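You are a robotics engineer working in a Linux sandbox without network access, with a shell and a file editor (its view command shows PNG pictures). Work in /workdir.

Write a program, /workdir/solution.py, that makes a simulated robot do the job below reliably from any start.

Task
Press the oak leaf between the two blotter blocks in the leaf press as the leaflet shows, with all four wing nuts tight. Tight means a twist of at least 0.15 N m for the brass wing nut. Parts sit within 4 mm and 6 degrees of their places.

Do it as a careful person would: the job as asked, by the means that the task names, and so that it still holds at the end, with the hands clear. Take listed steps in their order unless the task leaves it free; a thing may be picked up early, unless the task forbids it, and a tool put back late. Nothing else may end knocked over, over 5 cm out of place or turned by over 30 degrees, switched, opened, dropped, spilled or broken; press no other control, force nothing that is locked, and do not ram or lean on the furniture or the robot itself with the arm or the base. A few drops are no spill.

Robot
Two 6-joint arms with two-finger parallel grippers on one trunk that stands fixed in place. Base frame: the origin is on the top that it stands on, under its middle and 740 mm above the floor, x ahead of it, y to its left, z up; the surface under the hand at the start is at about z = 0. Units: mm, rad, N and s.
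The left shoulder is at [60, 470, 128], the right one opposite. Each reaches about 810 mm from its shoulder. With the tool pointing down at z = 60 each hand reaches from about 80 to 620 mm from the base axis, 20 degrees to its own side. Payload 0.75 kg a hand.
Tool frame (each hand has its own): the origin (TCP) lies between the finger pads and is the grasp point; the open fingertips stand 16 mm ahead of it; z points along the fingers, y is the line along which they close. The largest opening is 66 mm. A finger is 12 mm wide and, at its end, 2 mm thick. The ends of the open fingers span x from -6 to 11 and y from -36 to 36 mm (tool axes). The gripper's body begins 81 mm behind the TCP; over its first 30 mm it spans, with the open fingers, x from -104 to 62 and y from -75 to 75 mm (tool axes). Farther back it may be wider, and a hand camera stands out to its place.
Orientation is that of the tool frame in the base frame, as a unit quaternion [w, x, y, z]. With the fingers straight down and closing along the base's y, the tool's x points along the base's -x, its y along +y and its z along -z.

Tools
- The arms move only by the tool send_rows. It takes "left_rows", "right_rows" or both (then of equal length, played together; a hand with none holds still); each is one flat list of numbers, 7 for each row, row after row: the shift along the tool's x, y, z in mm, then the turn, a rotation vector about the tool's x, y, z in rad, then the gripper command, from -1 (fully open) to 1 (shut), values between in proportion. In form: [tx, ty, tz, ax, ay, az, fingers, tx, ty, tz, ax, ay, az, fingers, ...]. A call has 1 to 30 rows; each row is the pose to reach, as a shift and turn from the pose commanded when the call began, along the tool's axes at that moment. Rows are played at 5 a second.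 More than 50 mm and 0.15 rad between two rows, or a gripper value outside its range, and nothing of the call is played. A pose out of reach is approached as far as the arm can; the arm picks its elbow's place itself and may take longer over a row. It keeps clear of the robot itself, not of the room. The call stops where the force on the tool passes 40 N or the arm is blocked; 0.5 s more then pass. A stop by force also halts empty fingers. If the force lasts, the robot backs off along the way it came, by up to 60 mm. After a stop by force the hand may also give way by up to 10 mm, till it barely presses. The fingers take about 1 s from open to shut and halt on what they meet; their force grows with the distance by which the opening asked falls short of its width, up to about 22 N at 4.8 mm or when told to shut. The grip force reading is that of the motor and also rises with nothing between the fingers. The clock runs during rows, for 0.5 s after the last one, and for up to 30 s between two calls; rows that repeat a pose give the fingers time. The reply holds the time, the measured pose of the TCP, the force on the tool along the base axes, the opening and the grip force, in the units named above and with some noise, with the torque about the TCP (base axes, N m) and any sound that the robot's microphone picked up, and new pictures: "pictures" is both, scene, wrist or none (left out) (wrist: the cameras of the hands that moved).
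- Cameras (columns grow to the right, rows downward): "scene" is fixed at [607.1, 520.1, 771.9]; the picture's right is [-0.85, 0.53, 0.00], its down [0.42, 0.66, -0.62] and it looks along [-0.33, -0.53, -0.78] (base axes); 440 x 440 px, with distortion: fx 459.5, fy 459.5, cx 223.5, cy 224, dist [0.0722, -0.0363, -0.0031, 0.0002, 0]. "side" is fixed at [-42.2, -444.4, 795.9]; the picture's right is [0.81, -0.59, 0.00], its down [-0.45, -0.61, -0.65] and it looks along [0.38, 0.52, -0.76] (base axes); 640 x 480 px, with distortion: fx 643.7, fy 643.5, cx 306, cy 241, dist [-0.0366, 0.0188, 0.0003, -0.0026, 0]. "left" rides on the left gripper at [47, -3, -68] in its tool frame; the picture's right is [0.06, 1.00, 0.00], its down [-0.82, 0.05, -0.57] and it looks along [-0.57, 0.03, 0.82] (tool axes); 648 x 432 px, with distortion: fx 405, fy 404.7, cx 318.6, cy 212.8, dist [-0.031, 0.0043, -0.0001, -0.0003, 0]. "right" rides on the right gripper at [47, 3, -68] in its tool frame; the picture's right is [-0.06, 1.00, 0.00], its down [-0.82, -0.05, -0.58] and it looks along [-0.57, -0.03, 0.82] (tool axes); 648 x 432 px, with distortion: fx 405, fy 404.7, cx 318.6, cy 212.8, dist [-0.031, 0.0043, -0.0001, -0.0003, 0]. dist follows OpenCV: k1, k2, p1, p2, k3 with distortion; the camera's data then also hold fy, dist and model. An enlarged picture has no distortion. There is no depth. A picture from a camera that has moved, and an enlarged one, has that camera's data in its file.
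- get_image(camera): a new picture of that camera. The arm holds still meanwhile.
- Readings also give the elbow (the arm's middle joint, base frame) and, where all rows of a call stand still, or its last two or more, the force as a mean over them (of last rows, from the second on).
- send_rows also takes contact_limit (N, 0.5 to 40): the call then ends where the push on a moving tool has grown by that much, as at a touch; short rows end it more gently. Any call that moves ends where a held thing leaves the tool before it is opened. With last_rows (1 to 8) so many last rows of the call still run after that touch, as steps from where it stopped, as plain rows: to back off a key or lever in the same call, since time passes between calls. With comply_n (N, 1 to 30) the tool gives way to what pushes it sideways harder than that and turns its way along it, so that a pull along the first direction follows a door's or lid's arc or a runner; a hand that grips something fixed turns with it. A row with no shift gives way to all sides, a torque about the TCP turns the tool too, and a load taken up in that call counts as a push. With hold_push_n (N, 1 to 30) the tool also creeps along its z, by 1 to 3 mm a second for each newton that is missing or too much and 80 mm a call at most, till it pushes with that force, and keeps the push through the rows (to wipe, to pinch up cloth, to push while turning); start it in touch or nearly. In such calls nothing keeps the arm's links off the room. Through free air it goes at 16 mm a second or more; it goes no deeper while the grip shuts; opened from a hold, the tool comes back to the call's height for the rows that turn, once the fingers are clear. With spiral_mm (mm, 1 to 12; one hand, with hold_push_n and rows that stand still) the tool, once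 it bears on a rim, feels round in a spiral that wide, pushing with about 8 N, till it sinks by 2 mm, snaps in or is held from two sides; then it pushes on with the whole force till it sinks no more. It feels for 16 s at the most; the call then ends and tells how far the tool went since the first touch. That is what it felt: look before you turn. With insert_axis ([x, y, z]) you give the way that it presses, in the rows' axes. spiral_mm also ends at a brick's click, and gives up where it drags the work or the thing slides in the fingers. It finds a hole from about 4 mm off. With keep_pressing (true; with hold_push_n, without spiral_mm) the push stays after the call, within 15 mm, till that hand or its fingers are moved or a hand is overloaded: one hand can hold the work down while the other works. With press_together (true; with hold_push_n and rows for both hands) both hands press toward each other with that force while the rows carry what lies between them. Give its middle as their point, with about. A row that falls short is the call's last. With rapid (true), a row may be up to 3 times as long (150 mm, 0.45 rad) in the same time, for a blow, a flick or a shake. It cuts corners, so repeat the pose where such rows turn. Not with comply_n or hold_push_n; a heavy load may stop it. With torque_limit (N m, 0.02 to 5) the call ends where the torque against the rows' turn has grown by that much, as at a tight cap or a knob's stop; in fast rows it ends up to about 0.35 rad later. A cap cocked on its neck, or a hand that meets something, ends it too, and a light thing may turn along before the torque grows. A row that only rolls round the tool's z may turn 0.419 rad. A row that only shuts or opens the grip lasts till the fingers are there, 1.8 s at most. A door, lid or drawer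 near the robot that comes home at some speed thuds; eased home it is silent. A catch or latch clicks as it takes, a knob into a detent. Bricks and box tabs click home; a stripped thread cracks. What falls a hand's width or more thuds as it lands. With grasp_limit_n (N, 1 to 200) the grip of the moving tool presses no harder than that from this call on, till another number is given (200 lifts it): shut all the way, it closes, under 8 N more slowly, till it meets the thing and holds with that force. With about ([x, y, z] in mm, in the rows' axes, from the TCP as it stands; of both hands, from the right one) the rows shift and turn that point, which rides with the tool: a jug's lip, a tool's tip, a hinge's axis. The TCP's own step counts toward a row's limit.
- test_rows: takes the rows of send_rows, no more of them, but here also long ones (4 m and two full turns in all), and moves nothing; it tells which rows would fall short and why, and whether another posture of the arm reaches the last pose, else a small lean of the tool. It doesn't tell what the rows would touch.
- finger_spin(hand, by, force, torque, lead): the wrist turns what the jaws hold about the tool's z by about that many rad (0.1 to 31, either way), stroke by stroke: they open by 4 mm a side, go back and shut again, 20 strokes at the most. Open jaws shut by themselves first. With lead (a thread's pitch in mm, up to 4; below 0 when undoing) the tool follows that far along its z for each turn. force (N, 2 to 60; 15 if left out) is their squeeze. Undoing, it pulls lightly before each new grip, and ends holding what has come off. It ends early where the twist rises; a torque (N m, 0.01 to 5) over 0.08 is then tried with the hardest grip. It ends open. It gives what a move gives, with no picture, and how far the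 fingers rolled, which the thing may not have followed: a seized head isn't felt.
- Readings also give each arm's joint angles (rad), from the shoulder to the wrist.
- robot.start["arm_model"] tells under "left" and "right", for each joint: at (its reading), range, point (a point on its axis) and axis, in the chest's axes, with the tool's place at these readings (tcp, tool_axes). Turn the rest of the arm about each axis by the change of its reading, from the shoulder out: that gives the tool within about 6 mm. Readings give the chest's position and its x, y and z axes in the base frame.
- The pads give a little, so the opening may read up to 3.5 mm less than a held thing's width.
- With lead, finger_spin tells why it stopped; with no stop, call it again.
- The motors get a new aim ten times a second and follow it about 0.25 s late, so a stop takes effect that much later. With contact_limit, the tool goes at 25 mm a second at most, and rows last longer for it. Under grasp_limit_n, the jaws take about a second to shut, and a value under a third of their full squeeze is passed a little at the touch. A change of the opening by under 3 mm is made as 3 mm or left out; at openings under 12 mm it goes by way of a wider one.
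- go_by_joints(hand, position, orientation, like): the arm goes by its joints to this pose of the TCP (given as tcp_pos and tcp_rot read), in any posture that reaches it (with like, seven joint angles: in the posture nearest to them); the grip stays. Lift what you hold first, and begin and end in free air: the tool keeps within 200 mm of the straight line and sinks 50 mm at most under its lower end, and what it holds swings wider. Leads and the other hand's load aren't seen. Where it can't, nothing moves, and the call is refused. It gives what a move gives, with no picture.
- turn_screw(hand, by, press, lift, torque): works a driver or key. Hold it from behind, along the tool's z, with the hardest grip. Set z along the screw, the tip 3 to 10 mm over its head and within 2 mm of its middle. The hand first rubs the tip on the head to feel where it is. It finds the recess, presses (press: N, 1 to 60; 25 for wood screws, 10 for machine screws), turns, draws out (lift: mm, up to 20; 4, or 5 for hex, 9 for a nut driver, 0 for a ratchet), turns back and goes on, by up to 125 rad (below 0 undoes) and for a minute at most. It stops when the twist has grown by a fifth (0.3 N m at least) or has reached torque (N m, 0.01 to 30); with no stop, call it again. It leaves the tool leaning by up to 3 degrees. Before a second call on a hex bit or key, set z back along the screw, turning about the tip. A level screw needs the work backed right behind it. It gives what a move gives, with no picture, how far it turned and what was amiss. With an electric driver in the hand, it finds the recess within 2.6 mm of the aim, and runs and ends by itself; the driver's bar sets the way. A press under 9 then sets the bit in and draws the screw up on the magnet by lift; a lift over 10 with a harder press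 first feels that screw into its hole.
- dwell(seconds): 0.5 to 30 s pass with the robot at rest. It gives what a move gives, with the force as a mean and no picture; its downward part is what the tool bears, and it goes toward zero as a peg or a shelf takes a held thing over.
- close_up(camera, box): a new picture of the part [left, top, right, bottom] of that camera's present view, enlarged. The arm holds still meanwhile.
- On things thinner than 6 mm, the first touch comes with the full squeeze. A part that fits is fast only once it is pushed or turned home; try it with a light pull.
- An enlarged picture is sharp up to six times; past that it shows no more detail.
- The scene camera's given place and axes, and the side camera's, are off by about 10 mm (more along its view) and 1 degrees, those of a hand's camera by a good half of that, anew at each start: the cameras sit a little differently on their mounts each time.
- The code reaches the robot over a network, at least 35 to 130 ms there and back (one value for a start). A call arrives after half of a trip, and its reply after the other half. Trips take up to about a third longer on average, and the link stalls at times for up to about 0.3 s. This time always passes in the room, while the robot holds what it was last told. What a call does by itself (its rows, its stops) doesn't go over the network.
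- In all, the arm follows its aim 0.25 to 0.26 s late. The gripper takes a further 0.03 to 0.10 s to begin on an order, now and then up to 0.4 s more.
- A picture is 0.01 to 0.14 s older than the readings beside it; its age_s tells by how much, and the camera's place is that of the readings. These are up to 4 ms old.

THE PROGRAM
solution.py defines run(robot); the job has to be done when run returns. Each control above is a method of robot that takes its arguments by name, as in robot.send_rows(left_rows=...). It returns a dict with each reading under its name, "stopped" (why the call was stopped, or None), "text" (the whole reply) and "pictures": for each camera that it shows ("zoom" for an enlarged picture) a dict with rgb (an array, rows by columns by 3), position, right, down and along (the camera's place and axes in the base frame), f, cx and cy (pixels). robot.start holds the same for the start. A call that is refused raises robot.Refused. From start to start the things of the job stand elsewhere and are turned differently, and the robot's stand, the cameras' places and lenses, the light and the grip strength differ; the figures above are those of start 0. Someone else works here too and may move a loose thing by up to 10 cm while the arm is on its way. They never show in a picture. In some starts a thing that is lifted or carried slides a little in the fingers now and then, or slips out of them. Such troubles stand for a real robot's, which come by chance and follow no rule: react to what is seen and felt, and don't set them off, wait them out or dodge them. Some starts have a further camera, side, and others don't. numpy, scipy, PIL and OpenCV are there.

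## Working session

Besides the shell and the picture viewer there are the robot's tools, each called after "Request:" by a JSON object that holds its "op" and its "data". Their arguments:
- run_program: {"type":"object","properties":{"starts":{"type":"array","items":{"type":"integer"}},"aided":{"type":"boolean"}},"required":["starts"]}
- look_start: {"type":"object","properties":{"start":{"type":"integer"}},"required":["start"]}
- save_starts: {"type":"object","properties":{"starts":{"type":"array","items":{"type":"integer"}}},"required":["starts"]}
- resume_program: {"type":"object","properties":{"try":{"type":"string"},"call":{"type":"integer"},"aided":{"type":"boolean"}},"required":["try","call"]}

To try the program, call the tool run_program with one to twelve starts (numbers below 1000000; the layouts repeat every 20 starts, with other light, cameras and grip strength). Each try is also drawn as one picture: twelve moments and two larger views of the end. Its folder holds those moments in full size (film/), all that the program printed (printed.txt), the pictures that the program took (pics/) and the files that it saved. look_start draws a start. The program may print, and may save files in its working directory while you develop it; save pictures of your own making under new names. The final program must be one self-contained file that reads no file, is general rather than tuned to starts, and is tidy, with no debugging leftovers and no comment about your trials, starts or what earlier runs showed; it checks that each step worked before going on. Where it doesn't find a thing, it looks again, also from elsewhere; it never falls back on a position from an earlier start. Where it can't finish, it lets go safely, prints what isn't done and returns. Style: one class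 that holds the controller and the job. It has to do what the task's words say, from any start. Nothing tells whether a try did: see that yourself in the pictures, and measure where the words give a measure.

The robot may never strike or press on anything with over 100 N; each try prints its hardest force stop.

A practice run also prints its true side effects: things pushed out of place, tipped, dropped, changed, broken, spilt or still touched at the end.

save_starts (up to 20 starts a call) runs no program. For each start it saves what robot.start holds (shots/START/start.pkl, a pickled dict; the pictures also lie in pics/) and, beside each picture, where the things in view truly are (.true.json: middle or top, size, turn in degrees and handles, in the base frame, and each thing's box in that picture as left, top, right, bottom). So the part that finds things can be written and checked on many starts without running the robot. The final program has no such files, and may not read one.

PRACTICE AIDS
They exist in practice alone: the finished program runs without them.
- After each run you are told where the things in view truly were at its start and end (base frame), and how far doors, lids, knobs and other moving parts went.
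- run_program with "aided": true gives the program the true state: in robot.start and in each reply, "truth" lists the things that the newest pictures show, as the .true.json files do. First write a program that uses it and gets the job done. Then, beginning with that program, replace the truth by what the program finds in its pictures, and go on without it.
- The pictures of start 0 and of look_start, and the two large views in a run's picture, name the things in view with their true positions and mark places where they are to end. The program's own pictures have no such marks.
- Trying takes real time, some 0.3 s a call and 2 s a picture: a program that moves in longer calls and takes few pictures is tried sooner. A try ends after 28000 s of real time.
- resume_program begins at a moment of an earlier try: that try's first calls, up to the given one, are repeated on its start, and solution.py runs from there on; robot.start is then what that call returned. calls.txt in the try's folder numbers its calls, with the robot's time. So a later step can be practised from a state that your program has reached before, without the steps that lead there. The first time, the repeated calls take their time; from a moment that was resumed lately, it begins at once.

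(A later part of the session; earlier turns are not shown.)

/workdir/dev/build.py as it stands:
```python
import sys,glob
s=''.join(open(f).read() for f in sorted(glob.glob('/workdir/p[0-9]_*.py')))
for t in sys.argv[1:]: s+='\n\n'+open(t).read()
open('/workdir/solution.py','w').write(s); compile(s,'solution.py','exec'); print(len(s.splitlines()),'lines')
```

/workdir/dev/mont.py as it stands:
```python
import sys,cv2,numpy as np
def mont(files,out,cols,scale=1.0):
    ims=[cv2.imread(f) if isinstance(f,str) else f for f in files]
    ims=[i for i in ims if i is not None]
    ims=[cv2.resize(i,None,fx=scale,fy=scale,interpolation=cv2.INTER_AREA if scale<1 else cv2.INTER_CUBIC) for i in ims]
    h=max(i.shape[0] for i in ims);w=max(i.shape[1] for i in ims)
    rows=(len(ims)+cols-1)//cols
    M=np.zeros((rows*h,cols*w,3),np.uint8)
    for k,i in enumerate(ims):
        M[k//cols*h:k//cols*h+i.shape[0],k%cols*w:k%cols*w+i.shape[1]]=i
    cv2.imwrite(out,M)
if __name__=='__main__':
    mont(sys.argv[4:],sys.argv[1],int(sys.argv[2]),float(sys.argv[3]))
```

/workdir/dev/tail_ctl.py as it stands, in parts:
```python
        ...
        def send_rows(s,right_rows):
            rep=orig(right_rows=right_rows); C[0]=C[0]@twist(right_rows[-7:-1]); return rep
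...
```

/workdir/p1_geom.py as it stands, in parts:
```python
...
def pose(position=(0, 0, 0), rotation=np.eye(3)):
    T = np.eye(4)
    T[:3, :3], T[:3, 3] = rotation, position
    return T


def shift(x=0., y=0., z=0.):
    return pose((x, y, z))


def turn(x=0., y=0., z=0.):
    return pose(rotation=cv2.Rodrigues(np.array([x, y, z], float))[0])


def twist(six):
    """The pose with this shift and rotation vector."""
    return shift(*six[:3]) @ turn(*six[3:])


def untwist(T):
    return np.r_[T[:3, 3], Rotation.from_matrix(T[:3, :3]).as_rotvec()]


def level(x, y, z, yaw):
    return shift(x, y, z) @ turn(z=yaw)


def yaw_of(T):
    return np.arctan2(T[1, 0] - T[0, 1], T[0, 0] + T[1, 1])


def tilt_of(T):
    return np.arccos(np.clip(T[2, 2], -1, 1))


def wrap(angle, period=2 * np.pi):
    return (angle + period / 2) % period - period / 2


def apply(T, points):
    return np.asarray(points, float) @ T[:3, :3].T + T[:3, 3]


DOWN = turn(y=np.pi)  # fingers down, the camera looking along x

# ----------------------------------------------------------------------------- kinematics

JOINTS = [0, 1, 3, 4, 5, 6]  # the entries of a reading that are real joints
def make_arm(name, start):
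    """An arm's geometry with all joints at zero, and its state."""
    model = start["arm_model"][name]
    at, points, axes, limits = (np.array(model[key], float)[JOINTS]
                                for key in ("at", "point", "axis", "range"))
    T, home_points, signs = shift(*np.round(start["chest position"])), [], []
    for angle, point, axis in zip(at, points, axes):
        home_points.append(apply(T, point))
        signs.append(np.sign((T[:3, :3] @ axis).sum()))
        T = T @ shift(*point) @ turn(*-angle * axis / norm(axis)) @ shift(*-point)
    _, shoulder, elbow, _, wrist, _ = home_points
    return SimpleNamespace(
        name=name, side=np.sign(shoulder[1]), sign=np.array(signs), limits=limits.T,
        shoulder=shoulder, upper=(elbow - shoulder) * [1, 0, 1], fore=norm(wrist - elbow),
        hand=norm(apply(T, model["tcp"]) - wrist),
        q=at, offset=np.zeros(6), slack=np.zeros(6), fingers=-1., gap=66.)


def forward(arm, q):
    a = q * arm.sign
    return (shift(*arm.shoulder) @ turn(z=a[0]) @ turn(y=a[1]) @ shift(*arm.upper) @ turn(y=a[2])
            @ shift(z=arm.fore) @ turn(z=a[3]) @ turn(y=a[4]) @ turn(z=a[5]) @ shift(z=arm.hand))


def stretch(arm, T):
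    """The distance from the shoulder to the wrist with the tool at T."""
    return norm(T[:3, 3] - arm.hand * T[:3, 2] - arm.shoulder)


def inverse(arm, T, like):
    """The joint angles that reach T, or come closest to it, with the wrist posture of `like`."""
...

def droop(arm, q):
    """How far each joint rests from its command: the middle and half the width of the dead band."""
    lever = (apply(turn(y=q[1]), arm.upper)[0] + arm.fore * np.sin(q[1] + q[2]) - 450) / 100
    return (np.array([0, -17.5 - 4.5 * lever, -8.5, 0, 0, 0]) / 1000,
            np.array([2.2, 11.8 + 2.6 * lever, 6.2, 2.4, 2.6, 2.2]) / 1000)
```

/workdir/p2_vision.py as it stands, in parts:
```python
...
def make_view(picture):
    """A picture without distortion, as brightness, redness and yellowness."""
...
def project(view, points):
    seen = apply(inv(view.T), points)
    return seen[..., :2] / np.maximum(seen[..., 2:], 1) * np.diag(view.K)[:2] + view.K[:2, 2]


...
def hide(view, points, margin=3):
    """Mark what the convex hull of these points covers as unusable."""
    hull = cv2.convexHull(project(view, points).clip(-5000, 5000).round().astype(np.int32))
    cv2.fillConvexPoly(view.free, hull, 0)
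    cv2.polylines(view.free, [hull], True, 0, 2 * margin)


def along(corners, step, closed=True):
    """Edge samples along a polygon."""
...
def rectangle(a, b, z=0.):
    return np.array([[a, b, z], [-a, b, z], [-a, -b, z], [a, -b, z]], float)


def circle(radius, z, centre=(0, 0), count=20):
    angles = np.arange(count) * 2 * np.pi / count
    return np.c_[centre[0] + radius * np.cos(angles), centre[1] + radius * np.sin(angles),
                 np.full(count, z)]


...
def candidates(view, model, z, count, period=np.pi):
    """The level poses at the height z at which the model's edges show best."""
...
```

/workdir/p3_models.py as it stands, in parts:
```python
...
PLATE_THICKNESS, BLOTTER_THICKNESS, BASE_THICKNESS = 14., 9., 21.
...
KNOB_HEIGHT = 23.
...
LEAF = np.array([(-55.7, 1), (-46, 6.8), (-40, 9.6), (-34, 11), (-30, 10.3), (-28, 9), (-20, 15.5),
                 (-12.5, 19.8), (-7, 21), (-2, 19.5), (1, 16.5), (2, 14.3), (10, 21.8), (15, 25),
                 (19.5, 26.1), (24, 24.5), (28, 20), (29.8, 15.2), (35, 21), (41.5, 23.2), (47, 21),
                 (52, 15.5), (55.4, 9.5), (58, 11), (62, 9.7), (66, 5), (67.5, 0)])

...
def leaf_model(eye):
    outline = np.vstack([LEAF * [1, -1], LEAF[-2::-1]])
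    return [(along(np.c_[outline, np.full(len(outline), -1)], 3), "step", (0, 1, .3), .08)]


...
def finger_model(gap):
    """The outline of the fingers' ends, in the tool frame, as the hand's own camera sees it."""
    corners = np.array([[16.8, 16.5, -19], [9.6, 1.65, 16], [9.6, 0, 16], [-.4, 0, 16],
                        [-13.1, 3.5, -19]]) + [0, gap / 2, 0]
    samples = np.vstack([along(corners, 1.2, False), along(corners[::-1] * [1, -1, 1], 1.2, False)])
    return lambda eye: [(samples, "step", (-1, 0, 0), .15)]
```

View /workdir/dev/m1.png

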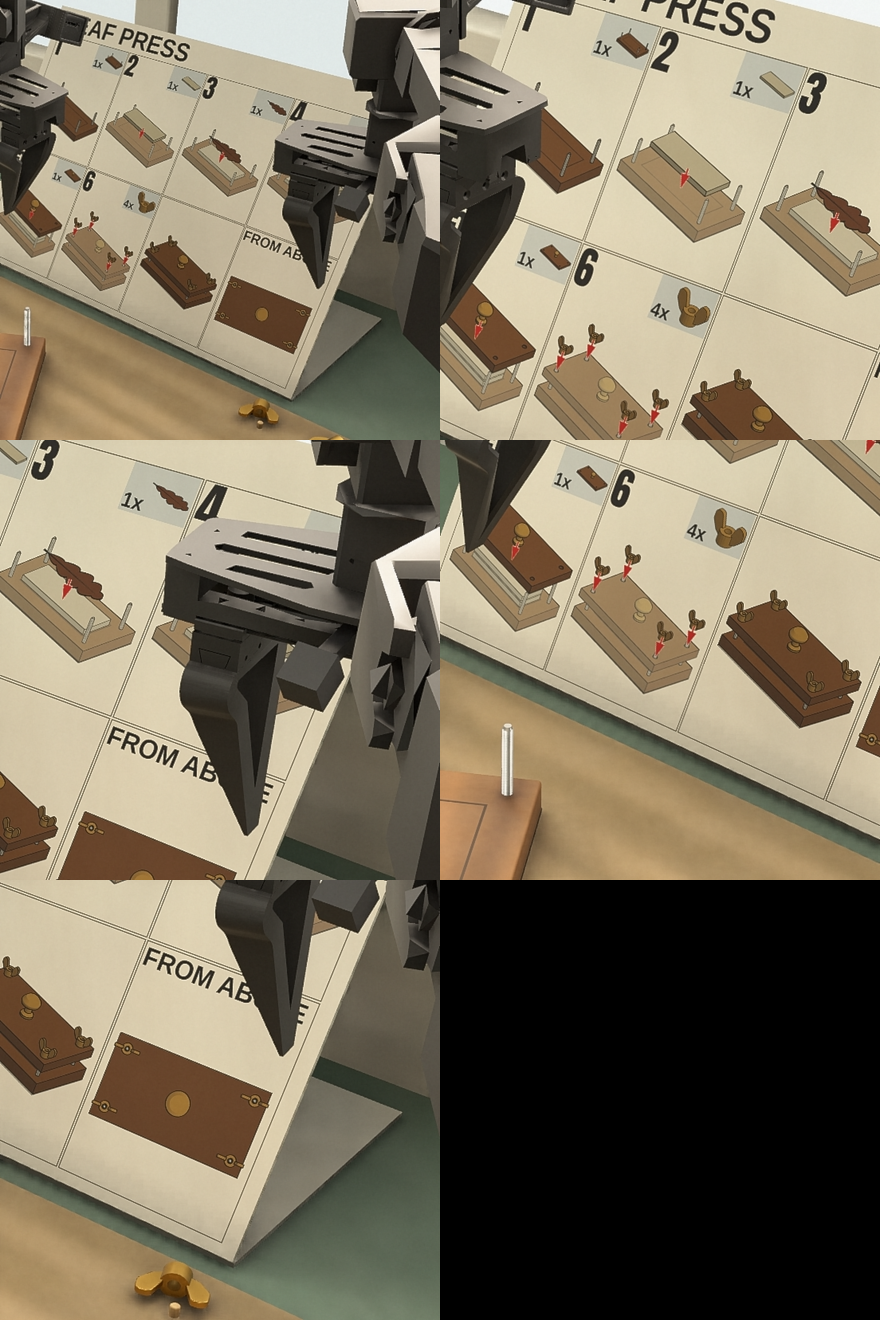

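```bash
cd /workdir && python3 - <<'E'
s=open('p1_geom.py').read()
i=s.index('def droop')
s=s[:i]+'''def droop(arm, q):
    """How far each joint rests from its command: the middle and half the width of the dead band."""
    lever = (apply(turn(y=q[1]), arm.upper)[0] + arm.fore * np.sin(q[1] + q[2]) - 450) / 100
    return (np.array([0, -17 - 3.8 * lever, -8.5, 0, 0, 0]) / 1000 + arm.sag,
            np.array([2.5, 13.5 + 3.5 * lever, 7, 3, 3, 2.5]) / 1000)


def strain(arm, T):
    """The joint angles for T and how awkward they are, which is infinite out of reach."""
    q = inverse(arm, T, [0, 0, 0, 0, 1.5, 0])
    span = stretch(arm, T)
    if span > 594 or (q < arm.limits[0] + .12).any() or (q > arm.limits[1] - .12).any() or q[4] < .35:
        return q, np.inf
    return q, (max(span - 550, 0) / 20)**2 + .1 * q[5]**2 + .5 * q[3]**2
'''
s=s.replace("q=at, offset=np.zeros(6), slack=np.zeros(6), fingers=-1., gap=66.)","q=at, command=at, offset=np.zeros(6), sag=np.zeros(6), fingers=-1., gap=66.)")
s=s.replace('''DOWN = turn(y=np.pi)  # fingers down, the camera looking along x
''','''DOWN = turn(y=np.pi)  # fingers down, the camera looking along x
FLIP = turn(z=np.pi)
''')
open('p1_geom.py','w').write(s)
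E
cat > p4_space.py <<'E'

# ---------------------------------------------------------------------------------- space


def finger_solids(gap):
    """The corners of both fingers in the tool frame."""
    finger = np.array([[9.6, 0, 16], [-.4, 0, 16], [9.6, 1.7, 16], [-.4, 1.7, 16], [23, 29, -50],
                       [-24, 29, -50], [-24, 6.5, -50], [23, 6.5, -50]]) + [0, gap / 2, 0]
    return [finger, finger * [1, -1, 1]]


def hand_points(gap):
    """Points on the outside of the hand, in the tool frame."""
    points = [along(rectangle(83, 75, z) - [21, 0, 0], 20)[:, :3] for z in (-81, -130)]
    points += [rectangle(14, 14, -64) + [54, 0, 0], circle(50, -200)]
    for finger in finger_solids(gap):
        points += [np.linspace(finger[i], finger[j], 14) for i, j in ((0, 7), (1, 6), (2, 4), (3, 5))]
    return np.vstack(points)
E
cat > p5_control.py <<'E'


class Trouble(Exception):
    """A step did not work."""


class LeafPress:
    """The controller of both arms and the job."""

    def __init__(self, robot):
        self.robot = robot
        self.arms = self.left, self.right = [make_arm(name, robot.start) for name in ("left", "right")]
        for arm in self.arms:
            arm.mount = arm.camera = (inv(forward(arm, arm.q))
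                                      @ make_view(robot.start["pictures"][arm.name]).T)
        self.base = None
        self.wall = 465.

    # ------------------------------------------------------------------------- controller

    def tool(self, arm):
        """The true pose of the tool."""
        return forward(arm, arm.q + arm.offset)

    def read(self, reply, arm):
        w, *xyz = reply[arm.name + "_tcp_rot"]
        T = pose(reply[arm.name + "_tcp_pos"], Rotation.from_quat([*xyz, w]).as_matrix())
        arm.q = inverse(arm, T, np.array(reply[arm.name + "_joint angles"])[JOINTS])
        arm.gap = reply[arm.name + "_finger_gap"]
        return reply

    def anchor(self, arm):
        """Command a known pose near the present one, for later rows to count from."""
        arm.command = arm.q + droop(arm, arm.q)[0]
        T = forward(arm, arm.command)
        *xyz, w = Rotation.from_matrix(T[:3, :3]).as_quat().tolist()
        self.read(self.robot.go_by_joints(hand=arm.name, position=T[:3, 3].tolist(), orientation=[w, *xyz],
                                          like=np.insert(arm.command, 2, 0).tolist()), arm)

    def send(self, arm, commands, **options):
        """Send joint commands as rows, with more rows in between where a step is too long."""
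        chain = [arm.command]
        for command in commands:
            step = untwist(inv(forward(arm, chain[-1])) @ forward(arm, command))
            count = int(max(norm(step[:3]) / 46, norm(step[3:]) / .14)) + 1
            chain += list(np.linspace(chain[-1], command, count + 1)[1:])
        for first in range(1, len(chain), 30):
            origin, part = inv(forward(arm, arm.command)), chain[first:first + 30]
            rows = [[*untwist(origin @ forward(arm, command)), arm.fingers] for command in part]
            reply = self.read(self.robot.send_rows(**{arm.name + "_rows": np.ravel(rows).tolist()},
                                                   **options), arm)
            arm.command = part[-1]
            if reply["stopped"]:
                arm.command = arm.q + droop(arm, arm.q)[0]
                break
        return reply

    def move(self, arm, *goals, speed=1., **options):
        """Go along straight lines through these true poses, making up for the joints' friction."""
        q, commands = arm.q + arm.offset, []
        held, slack = q.copy(), arm.command - arm.q - droop(arm, arm.q)[0]
        for goal in goals:
            end, origin = inverse(arm, goal, q), forward(arm, q)[:3, 3]
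            rows = max(norm(goal[:3, 3] - origin) / 28, abs(end - q).max() / .1) / speed
            for share in (1 - np.cos(np.linspace(0, np.pi, int(rows) + 3)[1:])) / 2:
                between = q + share * (end - q)
                T = pose(origin + share * (goal[:3, 3] - origin), forward(arm, between)[:3, :3])
                between = inverse(arm, T, between)
                middle, band = droop(arm, between)
                moving = abs(between - held) > 1.5e-3
                slack = np.where(moving, np.sign(between - held) * band, np.clip(slack, -band, band))
                held[moving] = between[moving]
                commands.append(between - arm.offset + middle + slack)
            q = end
        return self.send(arm, commands, **options)

    def trim(self, arm, goal, tolerance=.5):
        """Take out the last millimetres sideways with the wrist, whose joints stick least."""
        wrist = np.array([0, 0, 0, 1, 1, 1])
        for attempt in range(5):
            error = untwist(inv(self.tool(arm)) @ goal)[[0, 1, 5]]
            if norm(error * [1, 1, 60]) < tolerance:
                break
            here = inv(forward(arm, arm.q))
            J = np.transpose([untwist(here @ forward(arm, arm.q + d)) for d in np.eye(6)[3:] * 1e-4])
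            step = np.r_[0, 0, 0, np.linalg.solve(J[[0, 1, 5]] / 1e-4, error)]
            command = arm.command + .8 * step if attempt else arm.q + droop(arm, arm.q)[0] + step
            self.send(arm, [command + wiggle * wrist for wiggle in (.014, -.01, .006, 0)])

    def set_gap(self, arm, gap, **options):
        arm.fingers = float(np.clip((33 - gap) / 33.8, -1, 1))
        return self.send(arm, [arm.command] * 2, **options)

    # ---------------------------------------------------------------------------- looking

    def aim(self, view):
        """Put a view where the calibration says that its camera was."""
        view.tool = forward(view.arm, view.q + view.arm.offset)
        view.T = view.tool @ view.arm.camera
        return view

    def look(self, arm, at=None, radius=30):
        """A view of the hand's camera, enlarged around a point if one is given."""
        if at is None:
            view = make_view(self.robot.get_image(camera=arm.name)["pictures"][arm.name])
        else:
            lens = self.robot.start["pictures"][arm.name]
            seen = apply(inv(self.tool(arm) @ arm.camera), at)
            size = np.array(lens["rgb"].shape[1::-1])
            half = size * np.clip(lens["f"] * radius / seen[2] / size[1], .09, .45)
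            centre = np.clip(seen[:2] / seen[2] * lens["f"] + [lens["cx"], lens["cy"]], half, size - half)
            box = np.r_[centre - half, centre + half].round().astype(int).tolist()
            view = make_view(self.robot.close_up(camera=arm.name, box=box)["pictures"]["zoom"])
        arm.q = inverse(arm, view.T @ inv(arm.mount), arm.q)
        view.arm, view.q = arm, arm.q
        self.aim(view)
        for finger in finger_solids(arm.gap):
            hide(view, apply(view.tool, finger), .9 * view.K[0, 0] / 100)
        return view

    def clear(self, T, height):
        """Whether the hand at T stays above this height, before the leaflet and off the camera pole."""
        x, y, z = apply(T, hand_points(66)).T
        return z.min() > height and (x - .7 * z).max() < self.wall and np.hypot(x, y).min() > 75

    def viewpoints(self, arm, point, distance):
        """The tool poses in reach from which the camera has this point in the middle of its view."""
        poses = []
        for yaw in np.arange(0, 2 * np.pi, np.pi / 12):
            for pitch in np.radians([-20, -10, 0, 10, 20, 35]):
                T = level(*point, yaw) @ DOWN @ turn(y=pitch)
                T = T @ shift(*-apply(arm.camera, [0, 0, distance]))
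                if stretch(arm, T) < 580 and strain(arm, T)[1] < np.inf and self.clear(T, 110):
                    poses.append(T)
        return poses

    def overlook(self, arm, point, distance):
        """Look at a point as steeply from above as the arm can."""
        def cost(T):
            return 6 * (T @ arm.camera)[2, 2] + .5 * strain(arm, T)[1] + .15 * norm(strain(arm, T)[0] - arm.q)

        poses = self.viewpoints(arm, point, distance)
        if poses:
            self.travel(arm, min(poses, key=cost))
        return self.look(arm)

    def travel(self, arm, goal, height=130):
        """Go to a pose by way of a safe height."""
        here = self.tool(arm)
        up, over = (shift(z=max(height - T[2, 3], 0)) @ T for T in (here, goal))
        self.move(arm, *[T for T, end in ((up, here), (over, goal)) if T[2, 3] > end[2, 3] + 2], goal)

    # ------------------------------------------------------------------------ calibration

    def fit_fingers(self, arm):
        """Measure where the camera sits by how it sees its own fingers."""
        view = self.look(arm)
        view.free[:] = 1
        found = max((fit([view], finger_model(arm.gap), view.tool, [5, 5, 6, .008, .008, .008],
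                         (30, 20, 12, 6, 4, 3), view.tool @ shift(x, y))
                     for x in (-4, 4) for y in (-4, 4)), key=lambda found: found.share)
        if found.share < .4:
            raise Trouble(f"the {arm.name} camera does not see its fingers")
        arm.fingers_seen = inv(view.T) @ found.T, whitener(found, [.1, .1, .2, .002, .002, .002])
        arm.camera = inv(arm.fingers_seen[0])

    def calibrate(self, sightings):
        """Fit the joints' offsets, the cameras' mounts and the base's pose to views of the base."""
        spread = np.r_[np.tile([.03, .008, .008, .05, .05, .05, 7, 7, 7, .01, .01, .01], 2), 50, 50, 1, 1]
        guess = level(*self.base[:2, 3], BASE_TOP, yaw_of(self.base))

        def residuals(x):
            for arm, values in zip(self.arms, x[:24].reshape(2, 12)):
                arm.offset, arm.camera = values[:6], arm.mount @ twist(values[6:])
            self.base = guess @ level(*x[24:])
            return np.concatenate(
                [x / spread]
                + [arm.fingers_seen[1] @ untwist(arm.camera @ arm.fingers_seen[0]) for arm in self.arms]
                + [weights @ untwist(inv(self.base) @ self.aim(view).T @ seen)
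                   for view, seen, weights in sightings])

        x = least_squares(residuals, np.zeros(len(spread)), x_scale=spread, max_nfev=8).x
        return residuals(least_squares(residuals, x, x_scale=spread, loss="soft_l1", f_scale=2,
                                       max_nfev=8).x)

    def sight_base(self, view):
        """The base's pose in a view taken before the calibration is complete."""
        guesses = candidates(view, base_model, BASE_TOP, 3)
        found = max((fit([view], base_model, guess, [15, 15, 15, .08, .08, .1], (24, 16, 10, 6, 4, 3, 3))
                     for guess in guesses), key=lambda found: found.support, default=None)
        if found is None or found.share < .5 or found.support < 110:
            return []
        if self.base is None:
            self.base = found.T
        elif abs(wrap(yaw_of(found.T) - yaw_of(self.base))) > np.pi / 2:
            found = fit([view], base_model, found.T @ FLIP, [15, 15, 15, .08, .08, .1], (3,))
        return [(view, inv(view.T) @ found.T, whitener(found, [.3, .3, .4, .002, .002, .0015]))]

    def survey(self):
        """Find the base and calibrate both arms on it."""
        for arm in self.arms:
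            self.anchor(arm)
            self.fit_fingers(arm)
        self.park(self.right)
        sightings = []
        for place in ((290, 30), (250, 110), (300, -70), (390, 50), (200, 0)):
            sightings = sightings or self.sight_base(self.overlook(self.left, (*place, BASE_TOP), 330))
        if not sightings:
            raise Trouble("the press base was not found")
        for arm in self.arms:
            poses = self.viewpoints(arm, (*self.base[:2, 3], BASE_TOP), 260)
            joints = np.array([strain(arm, T)[0] for T in poses]) * [1, 1, 1, 2, 2, 1]
            chosen = [np.argmin(abs(joints[:, 3]) + abs(joints[:, 5]))]
            while len(chosen) < 5:
                chosen.append(norm(joints[:, None] - joints[chosen], axis=2).min(1).argmax())
            for k in sorted(chosen, key=lambda k: joints[k, 5] * -np.sign(arm.q[5])):
                self.travel(arm, poses[k])
                sightings += self.sight_base(self.look(arm))
            self.park(arm)
        return self.calibrate(sightings), sightings

    def park(self, arm):
        self.travel(arm, level(270, 330 * arm.side, 200, 0) @ DOWN)
E
cat >> p2_vision.py <<'E'


def whitener(found, floor):
    """The matrix that scales the error of a fitted pose to standard deviations."""
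    covariance = 9 * inv(found.information + 1e-4 * np.eye(6)) + np.diag(np.square(floor))
    return inv(np.linalg.cholesky(covariance))
E
sed -i 's/cv2.polylines(view.free, \[hull\], True, 0, 2 \* margin)/cv2.polylines(view.free, [hull], True, 0, round(2 * margin))/' p2_vision.py
sed -i 's/^STUDS = /BOARD_TOP, BASE_TOP = 9., 30.\nSTUDS = /' p3_models.py
cat > dev/tail_dev.py <<'E'
import pickle,os,time,json
np.set_printoptions(precision=2,suppress=True,linewidth=180)
_fit=fit; FITS=[]
def fit(views,model,*a,**k):
    r=_fit(views,model,*a,**k)
    for v in views: v.__dict__.setdefault('fits',[]).append((inv(v.T)@r.T,model,r.share,r.support))
    return r
def draw(v,name):
    im=(v.rgb[:,:,::-1]*(.6+.4*v.free[...,None])).astype(np.uint8).copy(); best={}
    for f in getattr(v,'fits',[]):
        c=(v.T@f[0])[:2,3]; k=[k for k in best if k[0]==f[1].__name__ and norm(np.array(k[1])-c)<25]
        k=k[0] if k else (f[1].__name__,tuple(c))
        if k not in best or f[3]>best[k][3]*.9: best[k]=f
    for i,((C,model,share,sup),col) in enumerate(zip(best.values(),[(255,0,0),(0,0,255),(0,160,0),(255,0,255)]*19)):
        T=v.T@C
        for E,*_ in model(apply(inv(T),v.T[:3,3])):
            for u in project(v,apply(T,E[:,:3])).clip(-999,9999): cv2.circle(im,tuple(np.round(u*16).astype(int)),12,col,-1,cv2.LINE_AA,4)
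        cv2.putText(im,'%s %.2f %d'%(model.__name__[:-6],share,sup),(5,40+18*i),0,.5,col,1,cv2.LINE_AA)
    cv2.putText(im,name,(5,20),0,.6,(0,255,255),2)
    cv2.imwrite(name+'.jpg',im)
class Counter:
    def __init__(s,r): s.r=r; s.start=r.start; s.Refused=r.Refused; s.n=0; s.t=0; s.log=open('texts.txt','w')
    def __getattr__(s,k):
        def f(**kw):
            s.n+=1; r=getattr(s.r,k)(**kw); s.t=r.get('time',s.t); s.last=r
            print('##',s.n,k,{a:b for a,b in kw.items() if 'rows' not in a},[len(b)//7 for a,b in kw.items() if '_rows' in a and a!='last_rows'],'\n'+'\n'.join(l for l in r['text'].splitlines() if not l.startswith(('chest','left_elbow','right_elbow'))),file=s.log,flush=True)
            return r
        return f
class Dev(LeafPress):
    def __init__(s,robot):
        s.views=[]; super().__init__(Counter(robot))
    def look(s,*a,**k):
        v=super().look(*a,**k); v.name='v%03d'%s.robot.n; s.flush(3); s.views.append(v); return v
    def flush(s,keep=0):
        while len(s.views)>keep:
            v=s.views.pop(0); draw(v,v.name)
            d={k:x for k,x in v.__dict__.items() if k in('K','T','rgb','free','tool','q')}; d['arm']=v.arm.name
            if KEEP: np.savez_compressed(v.name+'.npz',**d)
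    def save(s,name):
        st={k:v for k,v in s.__dict__.items() if k not in('robot','views')}; st['n']=s.robot.n; st['start']=s.robot.start
        pickle.dump(st,open(name+'.pkl','wb')); print('saved',name,'call',s.robot.n,'t',s.robot.t)
    @classmethod
    def load(cls,robot,f):
        s=cls.__new__(cls); st=pickle.load(open('/workdir/runs/'+f+'.pkl','rb')); s.robot=Counter(robot); s.robot.n=st.pop('n'); s.robot.start=st.pop('start'); s.views=[]; s.__dict__.update(st); return s
KEEP=True
def show(T): return np.r_[T[:3,3],np.degrees([yaw_of(T),tilt_of(T)])]
E
cat > dev/tail_a.py <<'E'
def run(robot):
    J=Dev(robot)
    try:
        res,S=J.survey()
        print('base',show(J.base),len(S))
        for arm in J.arms: print(np.degrees(arm.offset),untwist(inv(arm.mount)@arm.camera)*[1,1,1,57,57,57])
        print(res[28:40])
        for v,seen,w in S: print(v.arm.name[0],untwist(inv(J.base)@v.T@seen)*[1,1,1,57,57,57])
        J.save('cal')
        arm=J.right
        J.travel(arm,level(400,-20,190,0)@DOWN@turn(y=-.35))
        J.look(arm)
        for i,b in enumerate([[200,100,450,270],[100,100,350,270],[300,100,550,270],[200,250,450,420],[100,250,350,420],[300,250,550,420]]):
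            cv2.imwrite(f'lf{i}.png',robot.close_up(camera='right',box=b)['pictures']['zoom']['rgb'][:,:,::-1])
    finally: J.flush()
E
python3 dev/build.py dev/tail_dev.py dev/tail_a.py
```

```text
728 lines
```

Request:
{"op": "run_program", "data": {"starts": [7,3]}}

```text
start 7: the program ran to its end; ended at 98 s after 39 calls; force stops 0; side effects: none; picture: runs/013_start7/film.png
truly, at the start (base frame, mm): leaf press base middle [262.0, -49.0, 40.0], turned 174.0 degrees; blotter block middle [216.0, 228.0, 26.0], turned -92.0 degrees; blotter block middle [396.0, 223.0, 26.0], turned -92.0 degrees; orange oak leaf middle [306.0, 231.0, 22.0], turned -92.0 degrees; press top plate middle [221.0, -247.0, 43.0], turned -92.0 degrees; brass wing nut middle [313.0, -204.0, 16.0], turned -17.0 degrees; brass wing nut middle [398.0, -212.0, 20.0], turned -92.0 degrees; brass wing nut middle [325.0, -290.0, 20.0], turned -92.0 degrees; brass wing nut middle [392.0, -304.0, 16.0], turned 84.0 degrees; press parts board middle [304.0, -10.0, 11.0], turned -92.0 degrees; leaf press leaflet middle [571.0, -54.0, 133.0], turned -90.0 degrees
truly, at the end (base frame, mm): leaf press base middle [262.0, -49.0, 40.0], turned 174.0 degrees; blotter block middle [216.0, 228.0, 26.0], turned -92.0 degrees; blotter block middle [396.0, 223.0, 26.0], turned -92.0 degrees; orange oak leaf middle [306.0, 231.0, 22.0], turned -92.0 degrees; press top plate middle [221.0, -247.0, 43.0], turned -92.0 degrees; brass wing nut middle [313.0, -204.0, 16.0], turned -17.0 degrees; brass wing nut middle [398.0, -212.0, 20.0], turned -92.0 degrees; brass wing nut middle [325.0, -290.0, 20.0], turned -92.0 degrees; brass wing nut middle [392.0, -304.0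, 16.0], turned 84.0 degrees; leaf press leaflet middle [571.0, -54.0, 133.0], turned -90.0 degrees; press parts board middle [304.0, -10.0, 11.0], turned -92.0 degrees; striped runner middle [341.0, 479.0, 15.0], its own corners [[341.0, 455.0, 1.0], [194.0, 528.0, 25.0], [211.0, 397.0, 1.0], [498.0, 447.0, 1.0]], 25% lying open
base [266.4  -48.15  29.49 173.8    0.  ] 11
[ 0.03 -0.03  0.1  -1.19 -0.63  0.44] [ 0.96  0.39 -8.21  0.03 -0.47 -0.04]
[-0.95 -0.22  0.5   2.34 -1.3  -3.55] [ 3.9  -0.19 -6.64 -0.03 -0.31 -0.12]
[-0.13  0.27 -0.49  0.55 -0.6  -0.11 -0.55 -0.35 -0.23 -0.26 -1.44 -0.1 ]
l [ 0.52  0.05 -0.41 -0.26  0.3   0.  ]
l [-0.09  0.17 -0.03 -0.14  0.21  0.04]
l [-0.06  0.08  0.37  0.44  0.32  0.09]
l [-0.18 -0.11  0.09 -0.36  0.02  0.03]
l [-0.02 -0.1  -0.04  0.21 -0.23 -0.03]
l [ 0.01 -0.01  0.17 -0.14  0.01 -0.  ]
r [-0.05 -0.06 -0.01  0.45 -0.04  0.04]
r [ 0.06  0.12 -0.   -0.09  0.27  0.05]
r [ 0.36  0.19  0.34  0.52  0.06 -0.1 ]
r [-0.24 -0.08  0.06 -0.06 -0.6  -0.03]
r [-0.26 -0.19  0.24 -0.26  0.05 -0.02]
saved cal call 31 t 90.2

start 3: the program ran to its end; ended at 82 s after 39 calls; force stops 0; side effects: none; picture: runs/013_start3/film.png
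truly, at the start (base frame, mm): leaf press base middle [298.0, 115.0, 40.0], turned -29.0 degrees; blotter block middle [260.0, 320.0, 26.0], turned -90.0 degrees; blotter block middle [440.0, 320.0, 26.0], turned -90.0 degrees; orange oak leaf middle [350.0, 325.0, 22.0], turned -90.0 degrees; press top plate middle [280.0, -155.0, 43.0], turned -90.0 degrees; brass wing nut middle [385.0, -115.0, 20.0], turned -90.0 degrees; brass wing nut middle [455.0, -115.0, 20.0], turned -90.0 degrees; brass wing nut middle [395.0, -191.0, 16.0], turned -108.0 degrees; brass wing nut middle [455.0, -195.0, 20.0], turned -90.0 degrees; press parts board middle [355.0, 85.0, 11.0], turned -90.0 degrees; leaf press leaflet middle [619.0, 59.0, 133.0], turned -91.0 degrees
truly, at the end (base frame, mm): leaf press base middle [298.0, 115.0, 40.0], turned -29.0 degrees; blotter block middle [260.0, 320.0, 26.0], turned -90.0 degrees; blotter block middle [440.0, 320.0, 26.0], turned -90.0 degrees; orange oak leaf middle [350.0, 325.0, 22.0], turned -90.0 degrees; press top plate middle [280.0, -155.0, 43.0], turned -90.0 degrees; brass wing nut middle [385.0, -115.0, 20.0], turned -90.0 degrees; brass wing nut middle [455.0, -115.0, 20.0], turned -90.0 degrees; brass wing nut middle [395.0, -191.0, 16.0], turned -108.0 degrees; brass wing nut middle [455.0, -195.0, 20.0], turned -90.0 degrees; press parts board middle [355.0, 85.0, 11.0], turned -90.0 degrees; leaf press leaflet middle [619.0, 59.0, 133.0], turned -91.0 degrees; striped runner middle [391.0, 580.0, 15.0], its own corners [[391.0, 555.0, 1.0], [244.0, 628.0, 25.0], [261.0, 497.0, 1.0], [548.0, 548.0, 1.0]], 25% lying open
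base [304.65 113.46  30.46 151.11   0.  ] 11
[ 0.5  -0.15  0.07 -0.25 -2.59  3.66] [-0.15  0.96 -0.85 -0.38 -0.04 -0.58]
[ 0.37 -0.16  0.05 -2.42 -0.97 -0.61] [-2.3   5.98 -1.37  0.04  0.95  0.12]
[-1.64  0.34 -0.02 -0.19 -2.02  0.12 -0.61 -0.49  0.06 -1.43 -1.47  0.13]
l [ 0.34 -0.08  1.44 -0.39 -0.15  0.08]
l [-0.32 -0.09  0.04 -0.1  -0.26 -0.02]
l [-0.04  0.65 -0.1   0.44 -0.19  0.2 ]
l [-0.13  0.64 -1.2   0.25  0.5   0.06]
l [-0.35 -0.02 -0.33 -0.2  -0.19 -0.06]
l [-0.25 -0.31  0.28  0.16 -0.23 -0.02]
r [0.26 0.5  0.23 0.14 0.06 0.03]
r [-0.08  0.45  0.26  0.01 -0.25  0.36]
r [ 0.08 -0.24  0.19 -0.03  0.05 -0.07]
r [-0.28  0.15  0.29  0.11 -0.03  0.02]
r [-0.19  0.1   0.2   0.22  0.08 -0.05]
saved cal call 31 t 73.8
```

```bash
cd /workdir; python3 dev/mont.py dev/m1.png 4 .6 runs/013_start7/v*.jpg
```

```text
(no output)
```

View /workdir/dev/m1.png

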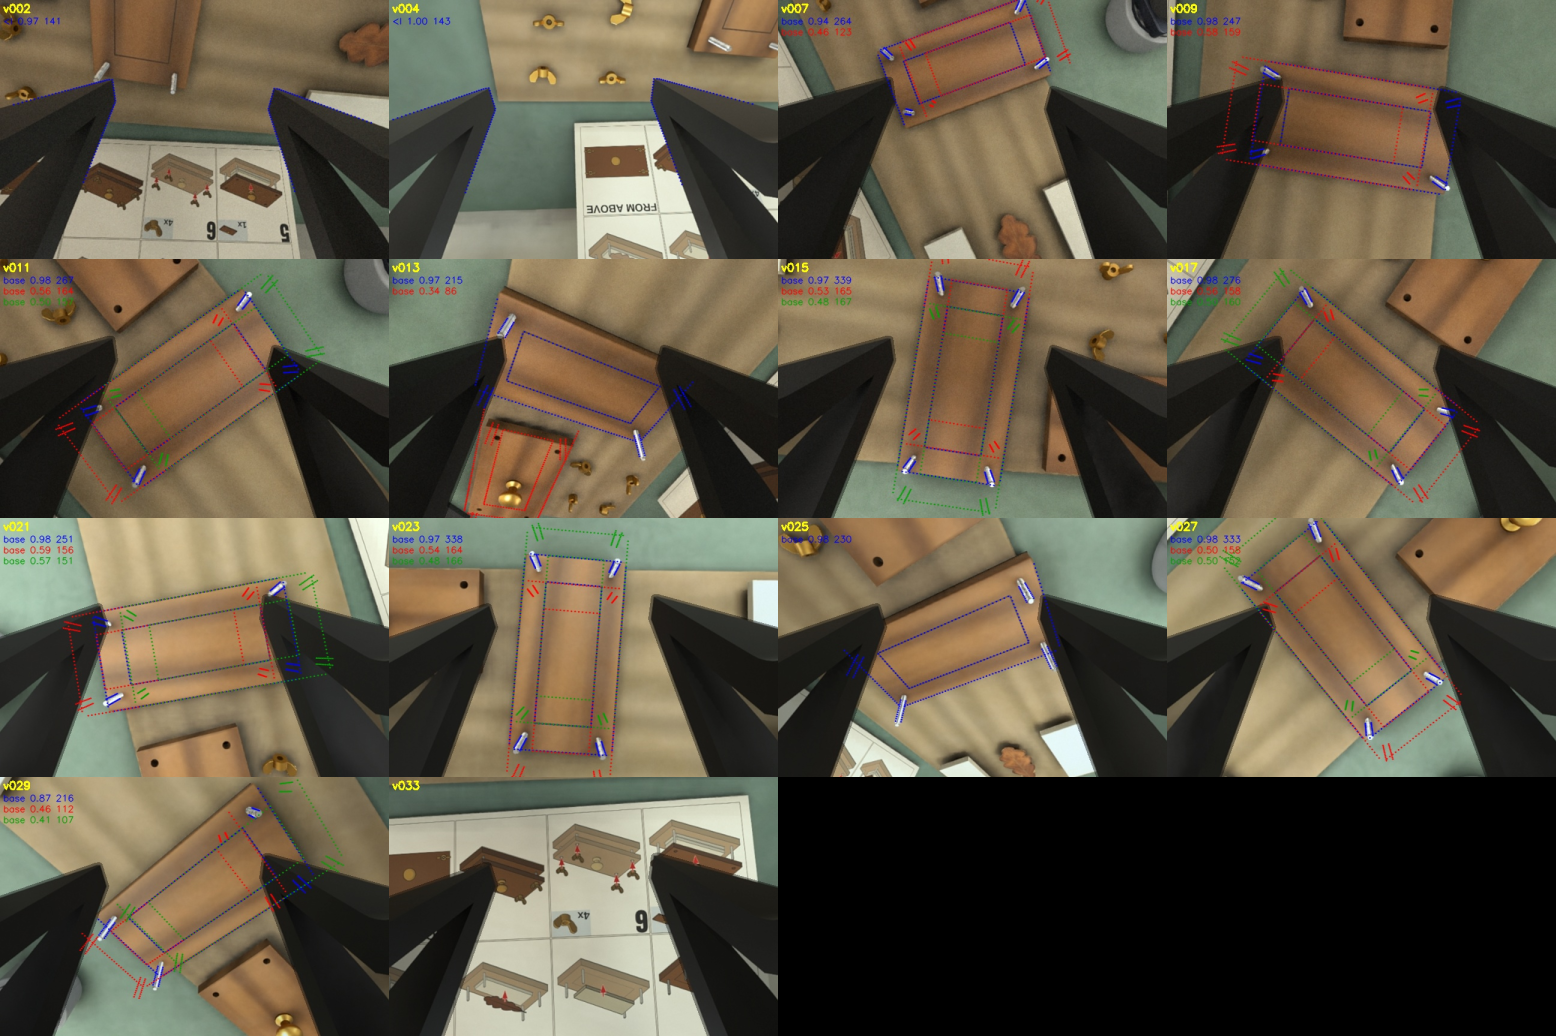

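```bash
cd /workdir && python3 dev/mont.py dev/m2.png 2 1 runs/013_start7/lf*.png; cat runs/013_start7/calls.txt | head -50
```

```text
1 1.0 s go_by_joints
2 1.1 s get_image
3 2.1 s go_by_joints
4 2.2 s get_image
5 4.2 s send_rows
6 8.0 s send_rows
7 8.2 s get_image
8 11.9 s send_rows
9 12.1 s get_image
10 15.5 s send_rows
11 15.7 s get_image
12 22.9 s send_rows
13 23.0 s get_image
14 29.9 s send_rows
15 30.0 s get_image
16 34.2 s send_rows
17 34.3 s get_image
18 42.5 s send_rows
19 47.5 s send_rows
20 53.1 s send_rows
21 53.3 s get_image
22 60.2 s send_rows
23 60.3 s get_image
24 65.0 s send_rows
25 65.1 s get_image
26 71.0 s send_rows
27 71.1 s get_image
28 77.1 s send_rows
29 77.3 s get_image
30 85.5 s send_rows
31 90.2 s send_rows
32 96.5 s send_rows
33 96.6 s get_image
34 97.0 s close_up
35 97.1 s close_up
36 97.3 s close_up
37 97.4 s close_up
38 97.6 s close_up
39 97.8 s close_up
```

View /workdir/dev/m2.png

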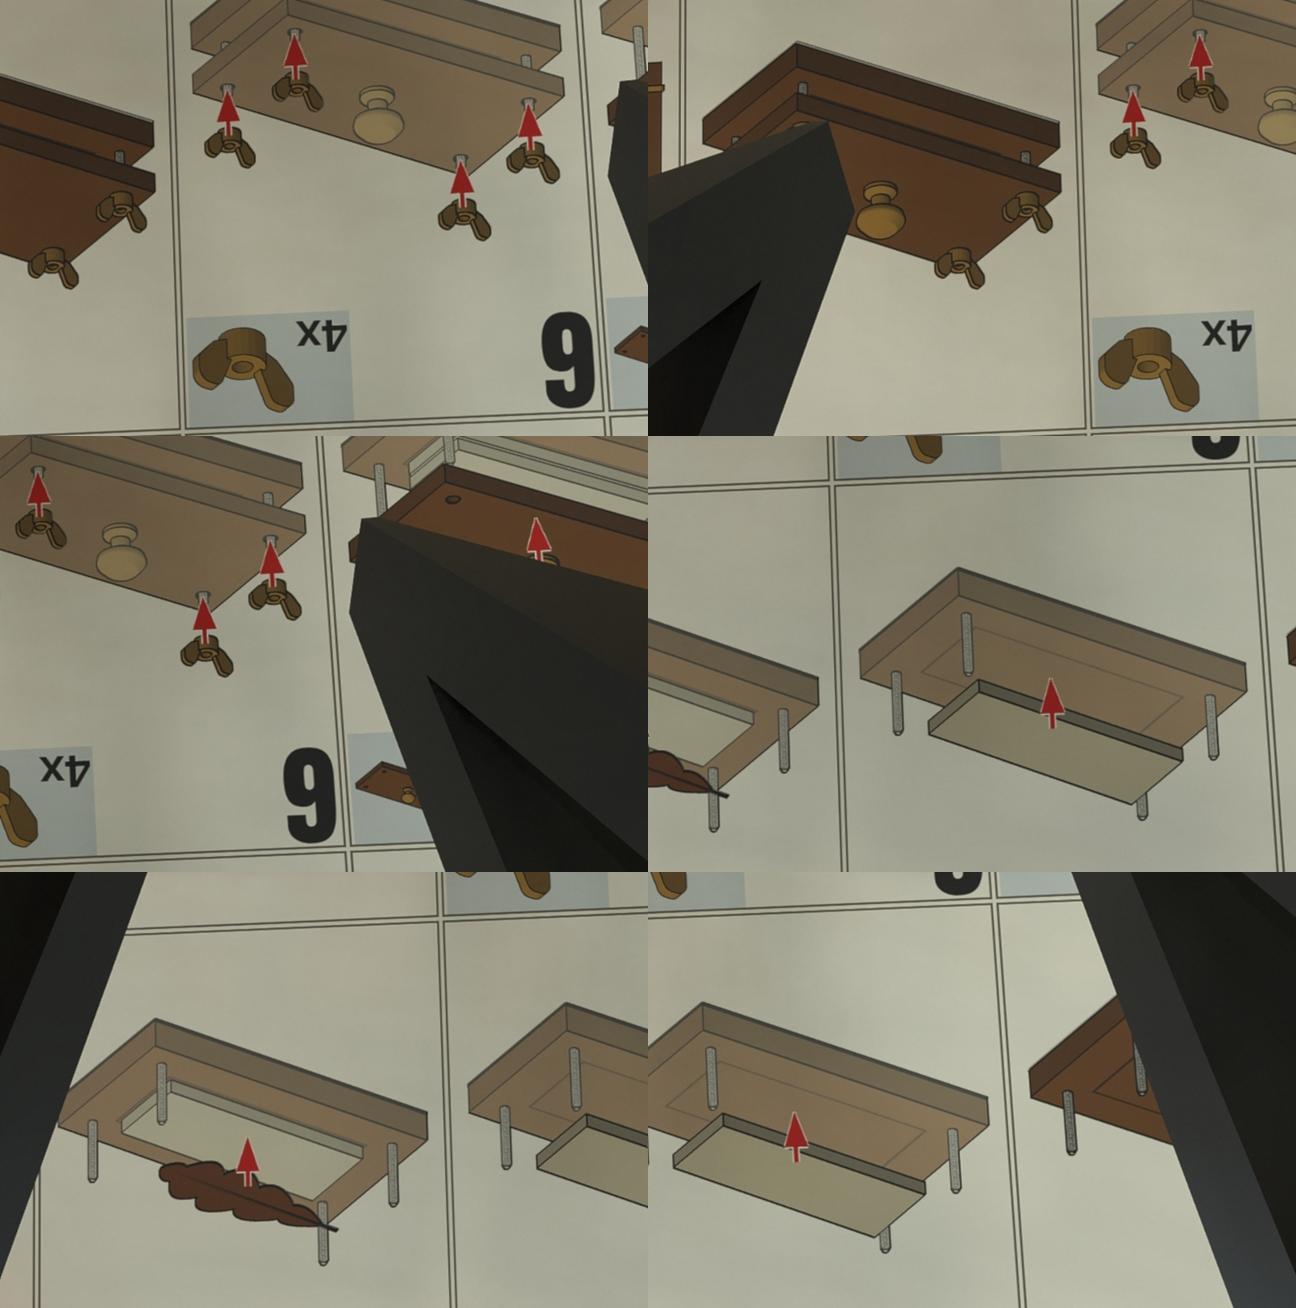

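```bash
cd /workdir
python3 - <<'E'
import re
s=open('p3_models.py').read()
s=s.replace("(52, 15.5), (55.4, 9.5), (58, 11), (62, 9.7), (66, 5), (67.5, 0)])","(52, 15.5), (55.4, 9.5), (58, 11), (62, 9.7), (66, 5), (67.5, 0)]) - [5.6, 0]")
s=s.replace("np.full(len(outline), -1)","np.full(len(outline), -.5)")
s+='''

def box_corners(half_length, half_width, thickness):
    return np.vstack([rectangle(half_length, half_width), rectangle(half_length, half_width, -thickness)])


def make_part(name, model, corners, rest, period, width, grip, squeeze):
    """`rest` is the height of its frame at the start, `grip` where the fingers' ends go."""
    return SimpleNamespace(name=name, model=model, corners=corners, thickness=-corners[:, 2].min(),
                           rest=rest, period=period, width=width, grip=grip, squeeze=squeeze, T=None)


def make_blotter(name):
    return make_part(name, blotter_model, box_corners(74, 28, BLOTTER_THICKNESS), 30, np.pi, 56, (0, 0, -6.5), 8)


def make_leaf():
    return make_part("leaf", leaf_model, box_corners(62, 26, 2), 23, 2 * np.pi, 52, (13.9, 0, -5), 3)


def make_plate():
    return make_part("top plate", plate_model, box_corners(105, 55, PLATE_THICKNESS), 33, np.pi, 31,
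                     (0, 0, KNOB_HEIGHT - 11), 200)
'''
open('p3_models.py','w').write(s)
s=open('p5_control.py').read()
s=s.replace("found.share < .5 or found.support < 110","found.share < .7 or found.support < 110")
s=s.replace("        self.wall = 465.\n","        self.wall = 465.\n        self.stack = []\n")
open('p5_control.py','w').write(s)
E
cat > p6_job.py <<'E'

    # ------------------------------------------------------------------------- flat parts

    def find(self, arm, part):
        """Search for a flat part, first where it was last seen."""
        places = [] if part.T is None else [part.T[:2, 3]]
        places += [(x, y * arm.side) for x, y in ((320, 250), (240, 250), (420, 270), (320, 140), (320, 370))]
        for place in places:
            view = self.overlook(arm, (*place, part.rest), 300)
            found = [fit([view], part.model, guess, [8, 8, 8, .04, .04, .08])
                     for guess in candidates(view, part.model, part.rest - 2, 4, part.period)]
            whole = sum(len(group[0]) for group in part.model(np.array([0, 0, 1e4])))
            found = [f for f in found if f.share > .6 and f.support > .5 * whole
                     and (part in self.stack or norm(f.T[:2, 3] - self.base[:2, 3]) > 40)]
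            if found:
                part.T = min(found, key=lambda f: stretch(arm, f.T @ DOWN)).T
                return
        raise Trouble(f"the {part.name} was not found")

    def plan_carry(self, arm, part, place):
        """The best grip, in the part's frame, and the best way round for the part at its place."""
        plans = []
        for yaw in np.arange(0, 2 * np.pi, np.pi / 12 if part.model is plate_model else np.pi):
            for lean in np.radians([0, 10, -10, 20, -20, 30, -30, 38]):
                grip = (level(*part.grip, yaw) @ DOWN @ turn(y=lean)
                        @ shift(-4.6 * (1 - np.sign(lean)) if lean else -3.5, 0, -16))
                if part.model is plate_model:
                    grip = level(0, 0, KNOB_HEIGHT, yaw) @ DOWN @ turn(y=lean) @ shift(-2, 0, -5)
                for goal in (place, place @ FLIP):
                    poses = [shift(z=z) @ T @ grip for T in (part.T, goal) for z in (0, 45)]
                    cost = sum(strain(arm, T)[1] for T in poses) + 8 * abs(lean) + abs(np.sin(yaw))
                    if cost < np.inf and all(self.clear(T, 0) for T in poses):
                        plans.append((cost, grip, goal))
        if not plans:
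            raise Trouble(f"the {part.name} or its place is out of reach")
        return min(plans, key=lambda plan: plan[0])[1:]

    def take(self, arm, part, place):
        grip, goal = self.plan_carry(arm, part, place)
        self.travel(arm, shift(z=45) @ part.T @ grip)
        found = fit([self.look(arm)], part.model, part.T, [5, 5, 2, .015, .015, .05], (24, 16, 10, 6, 4, 3))
        print(part.name, 'refit', found.share, untwist(inv(part.T) @ found.T))
        if found.share < .6:
            raise Trouble(f"the {part.name} has moved")
        part.T = level(*found.T[:3, 3], yaw_of(found.T))
        self.move(arm, shift(z=14) @ part.T @ grip)
        self.move(arm, part.T @ grip, speed=.3)
        print(' at', untwist(inv(part.T @ grip) @ self.tool(arm)))
        self.trim(arm, part.T @ grip, 1)
        reply = self.set_gap(arm, -1, grasp_limit_n=part.squeeze)
        print(' gap', arm.gap, reply[arm.name + '_finger_force'])
        part.held = inv(self.tool(arm)) @ part.T
        return goal

    def inspect(self, arm, part):
        view = self.look(arm)
        found = fit([view], part.model, view.tool @ part.held, [4, 4, 3, .05, .05, .05], (24, 16, 10, 6, 4, 3))
        print(' held', round(found.share, 2), untwist(inv(view.tool @ part.held) @ found.T) * [1, 1, 1, 57, 57, 57], show(found.T), arm.gap)
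        part.held = inv(view.tool) @ found.T
        hide(view, apply(found.T, part.corners))
        return view
E
cat > dev/tail_a.py <<'E'
def run(robot):
    J=Dev.load(robot,'013_start7/cal'); J.stack=[]
    try:
        arm=J.left; z=BASE_TOP
        for part in (make_blotter('blotter 1'),make_leaf(),make_blotter('blotter 2')):
            z+=part.thickness
            J.find(arm,part); print(part.name,show(part.T))
            goal=J.take(arm,part,J.base@shift(z=z-BASE_TOP))
            up=85+part.thickness
            J.move(arm,shift(z=up-part.T[2,3])@J.tool(arm),shift(z=up-z)@goal@inv(part.held))
            v=J.inspect(arm,part)
            J.move(arm,shift(z=8)@goal@inv(part.held),speed=.7)
            v=J.inspect(arm,part)
            J.move(arm,shift(z=1)@goal@inv(part.held),speed=.3); J.trim(arm,shift(z=1)@goal@inv(part.held),.8)
            print(' put',untwist(inv(goal)@J.tool(arm)@part.held))
            J.set_gap(arm,66)
            J.move(arm,shift(z=60)@J.tool(arm))
            f=fit([J.look(arm)],part.model,goal,[4,4,2,.02,.02,.05]); print(' check',f.share,untwist(inv(goal)@f.T))
            part.T=f.T
        J.park(arm); J.save('sheets')
        arm=J.right; part=J.plate=make_plate(); J.find(arm,part); print(show(part.T))
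        goal=J.goal=J.take(arm,part,J.base@shift(z=34))
        J.move(arm,shift(z=25)@J.tool(arm),speed=.5); print(' lag',(arm.command-arm.q)*1e3,droop(arm,arm.q)[0]*1e3); J.inspect(arm,part)
        J.move(arm,shift(z=45)@J.tool(arm),shift(z=45)@goal@inv(part.held),speed=.6); print(' lag',(arm.command-arm.q)*1e3,droop(arm,arm.q)[0]*1e3); J.inspect(arm,part)
        J.save('plate')
    finally: J.flush()
E
python3 dev/build.py dev/tail_dev.py dev/tail_a.py
```

```text
824 lines
```

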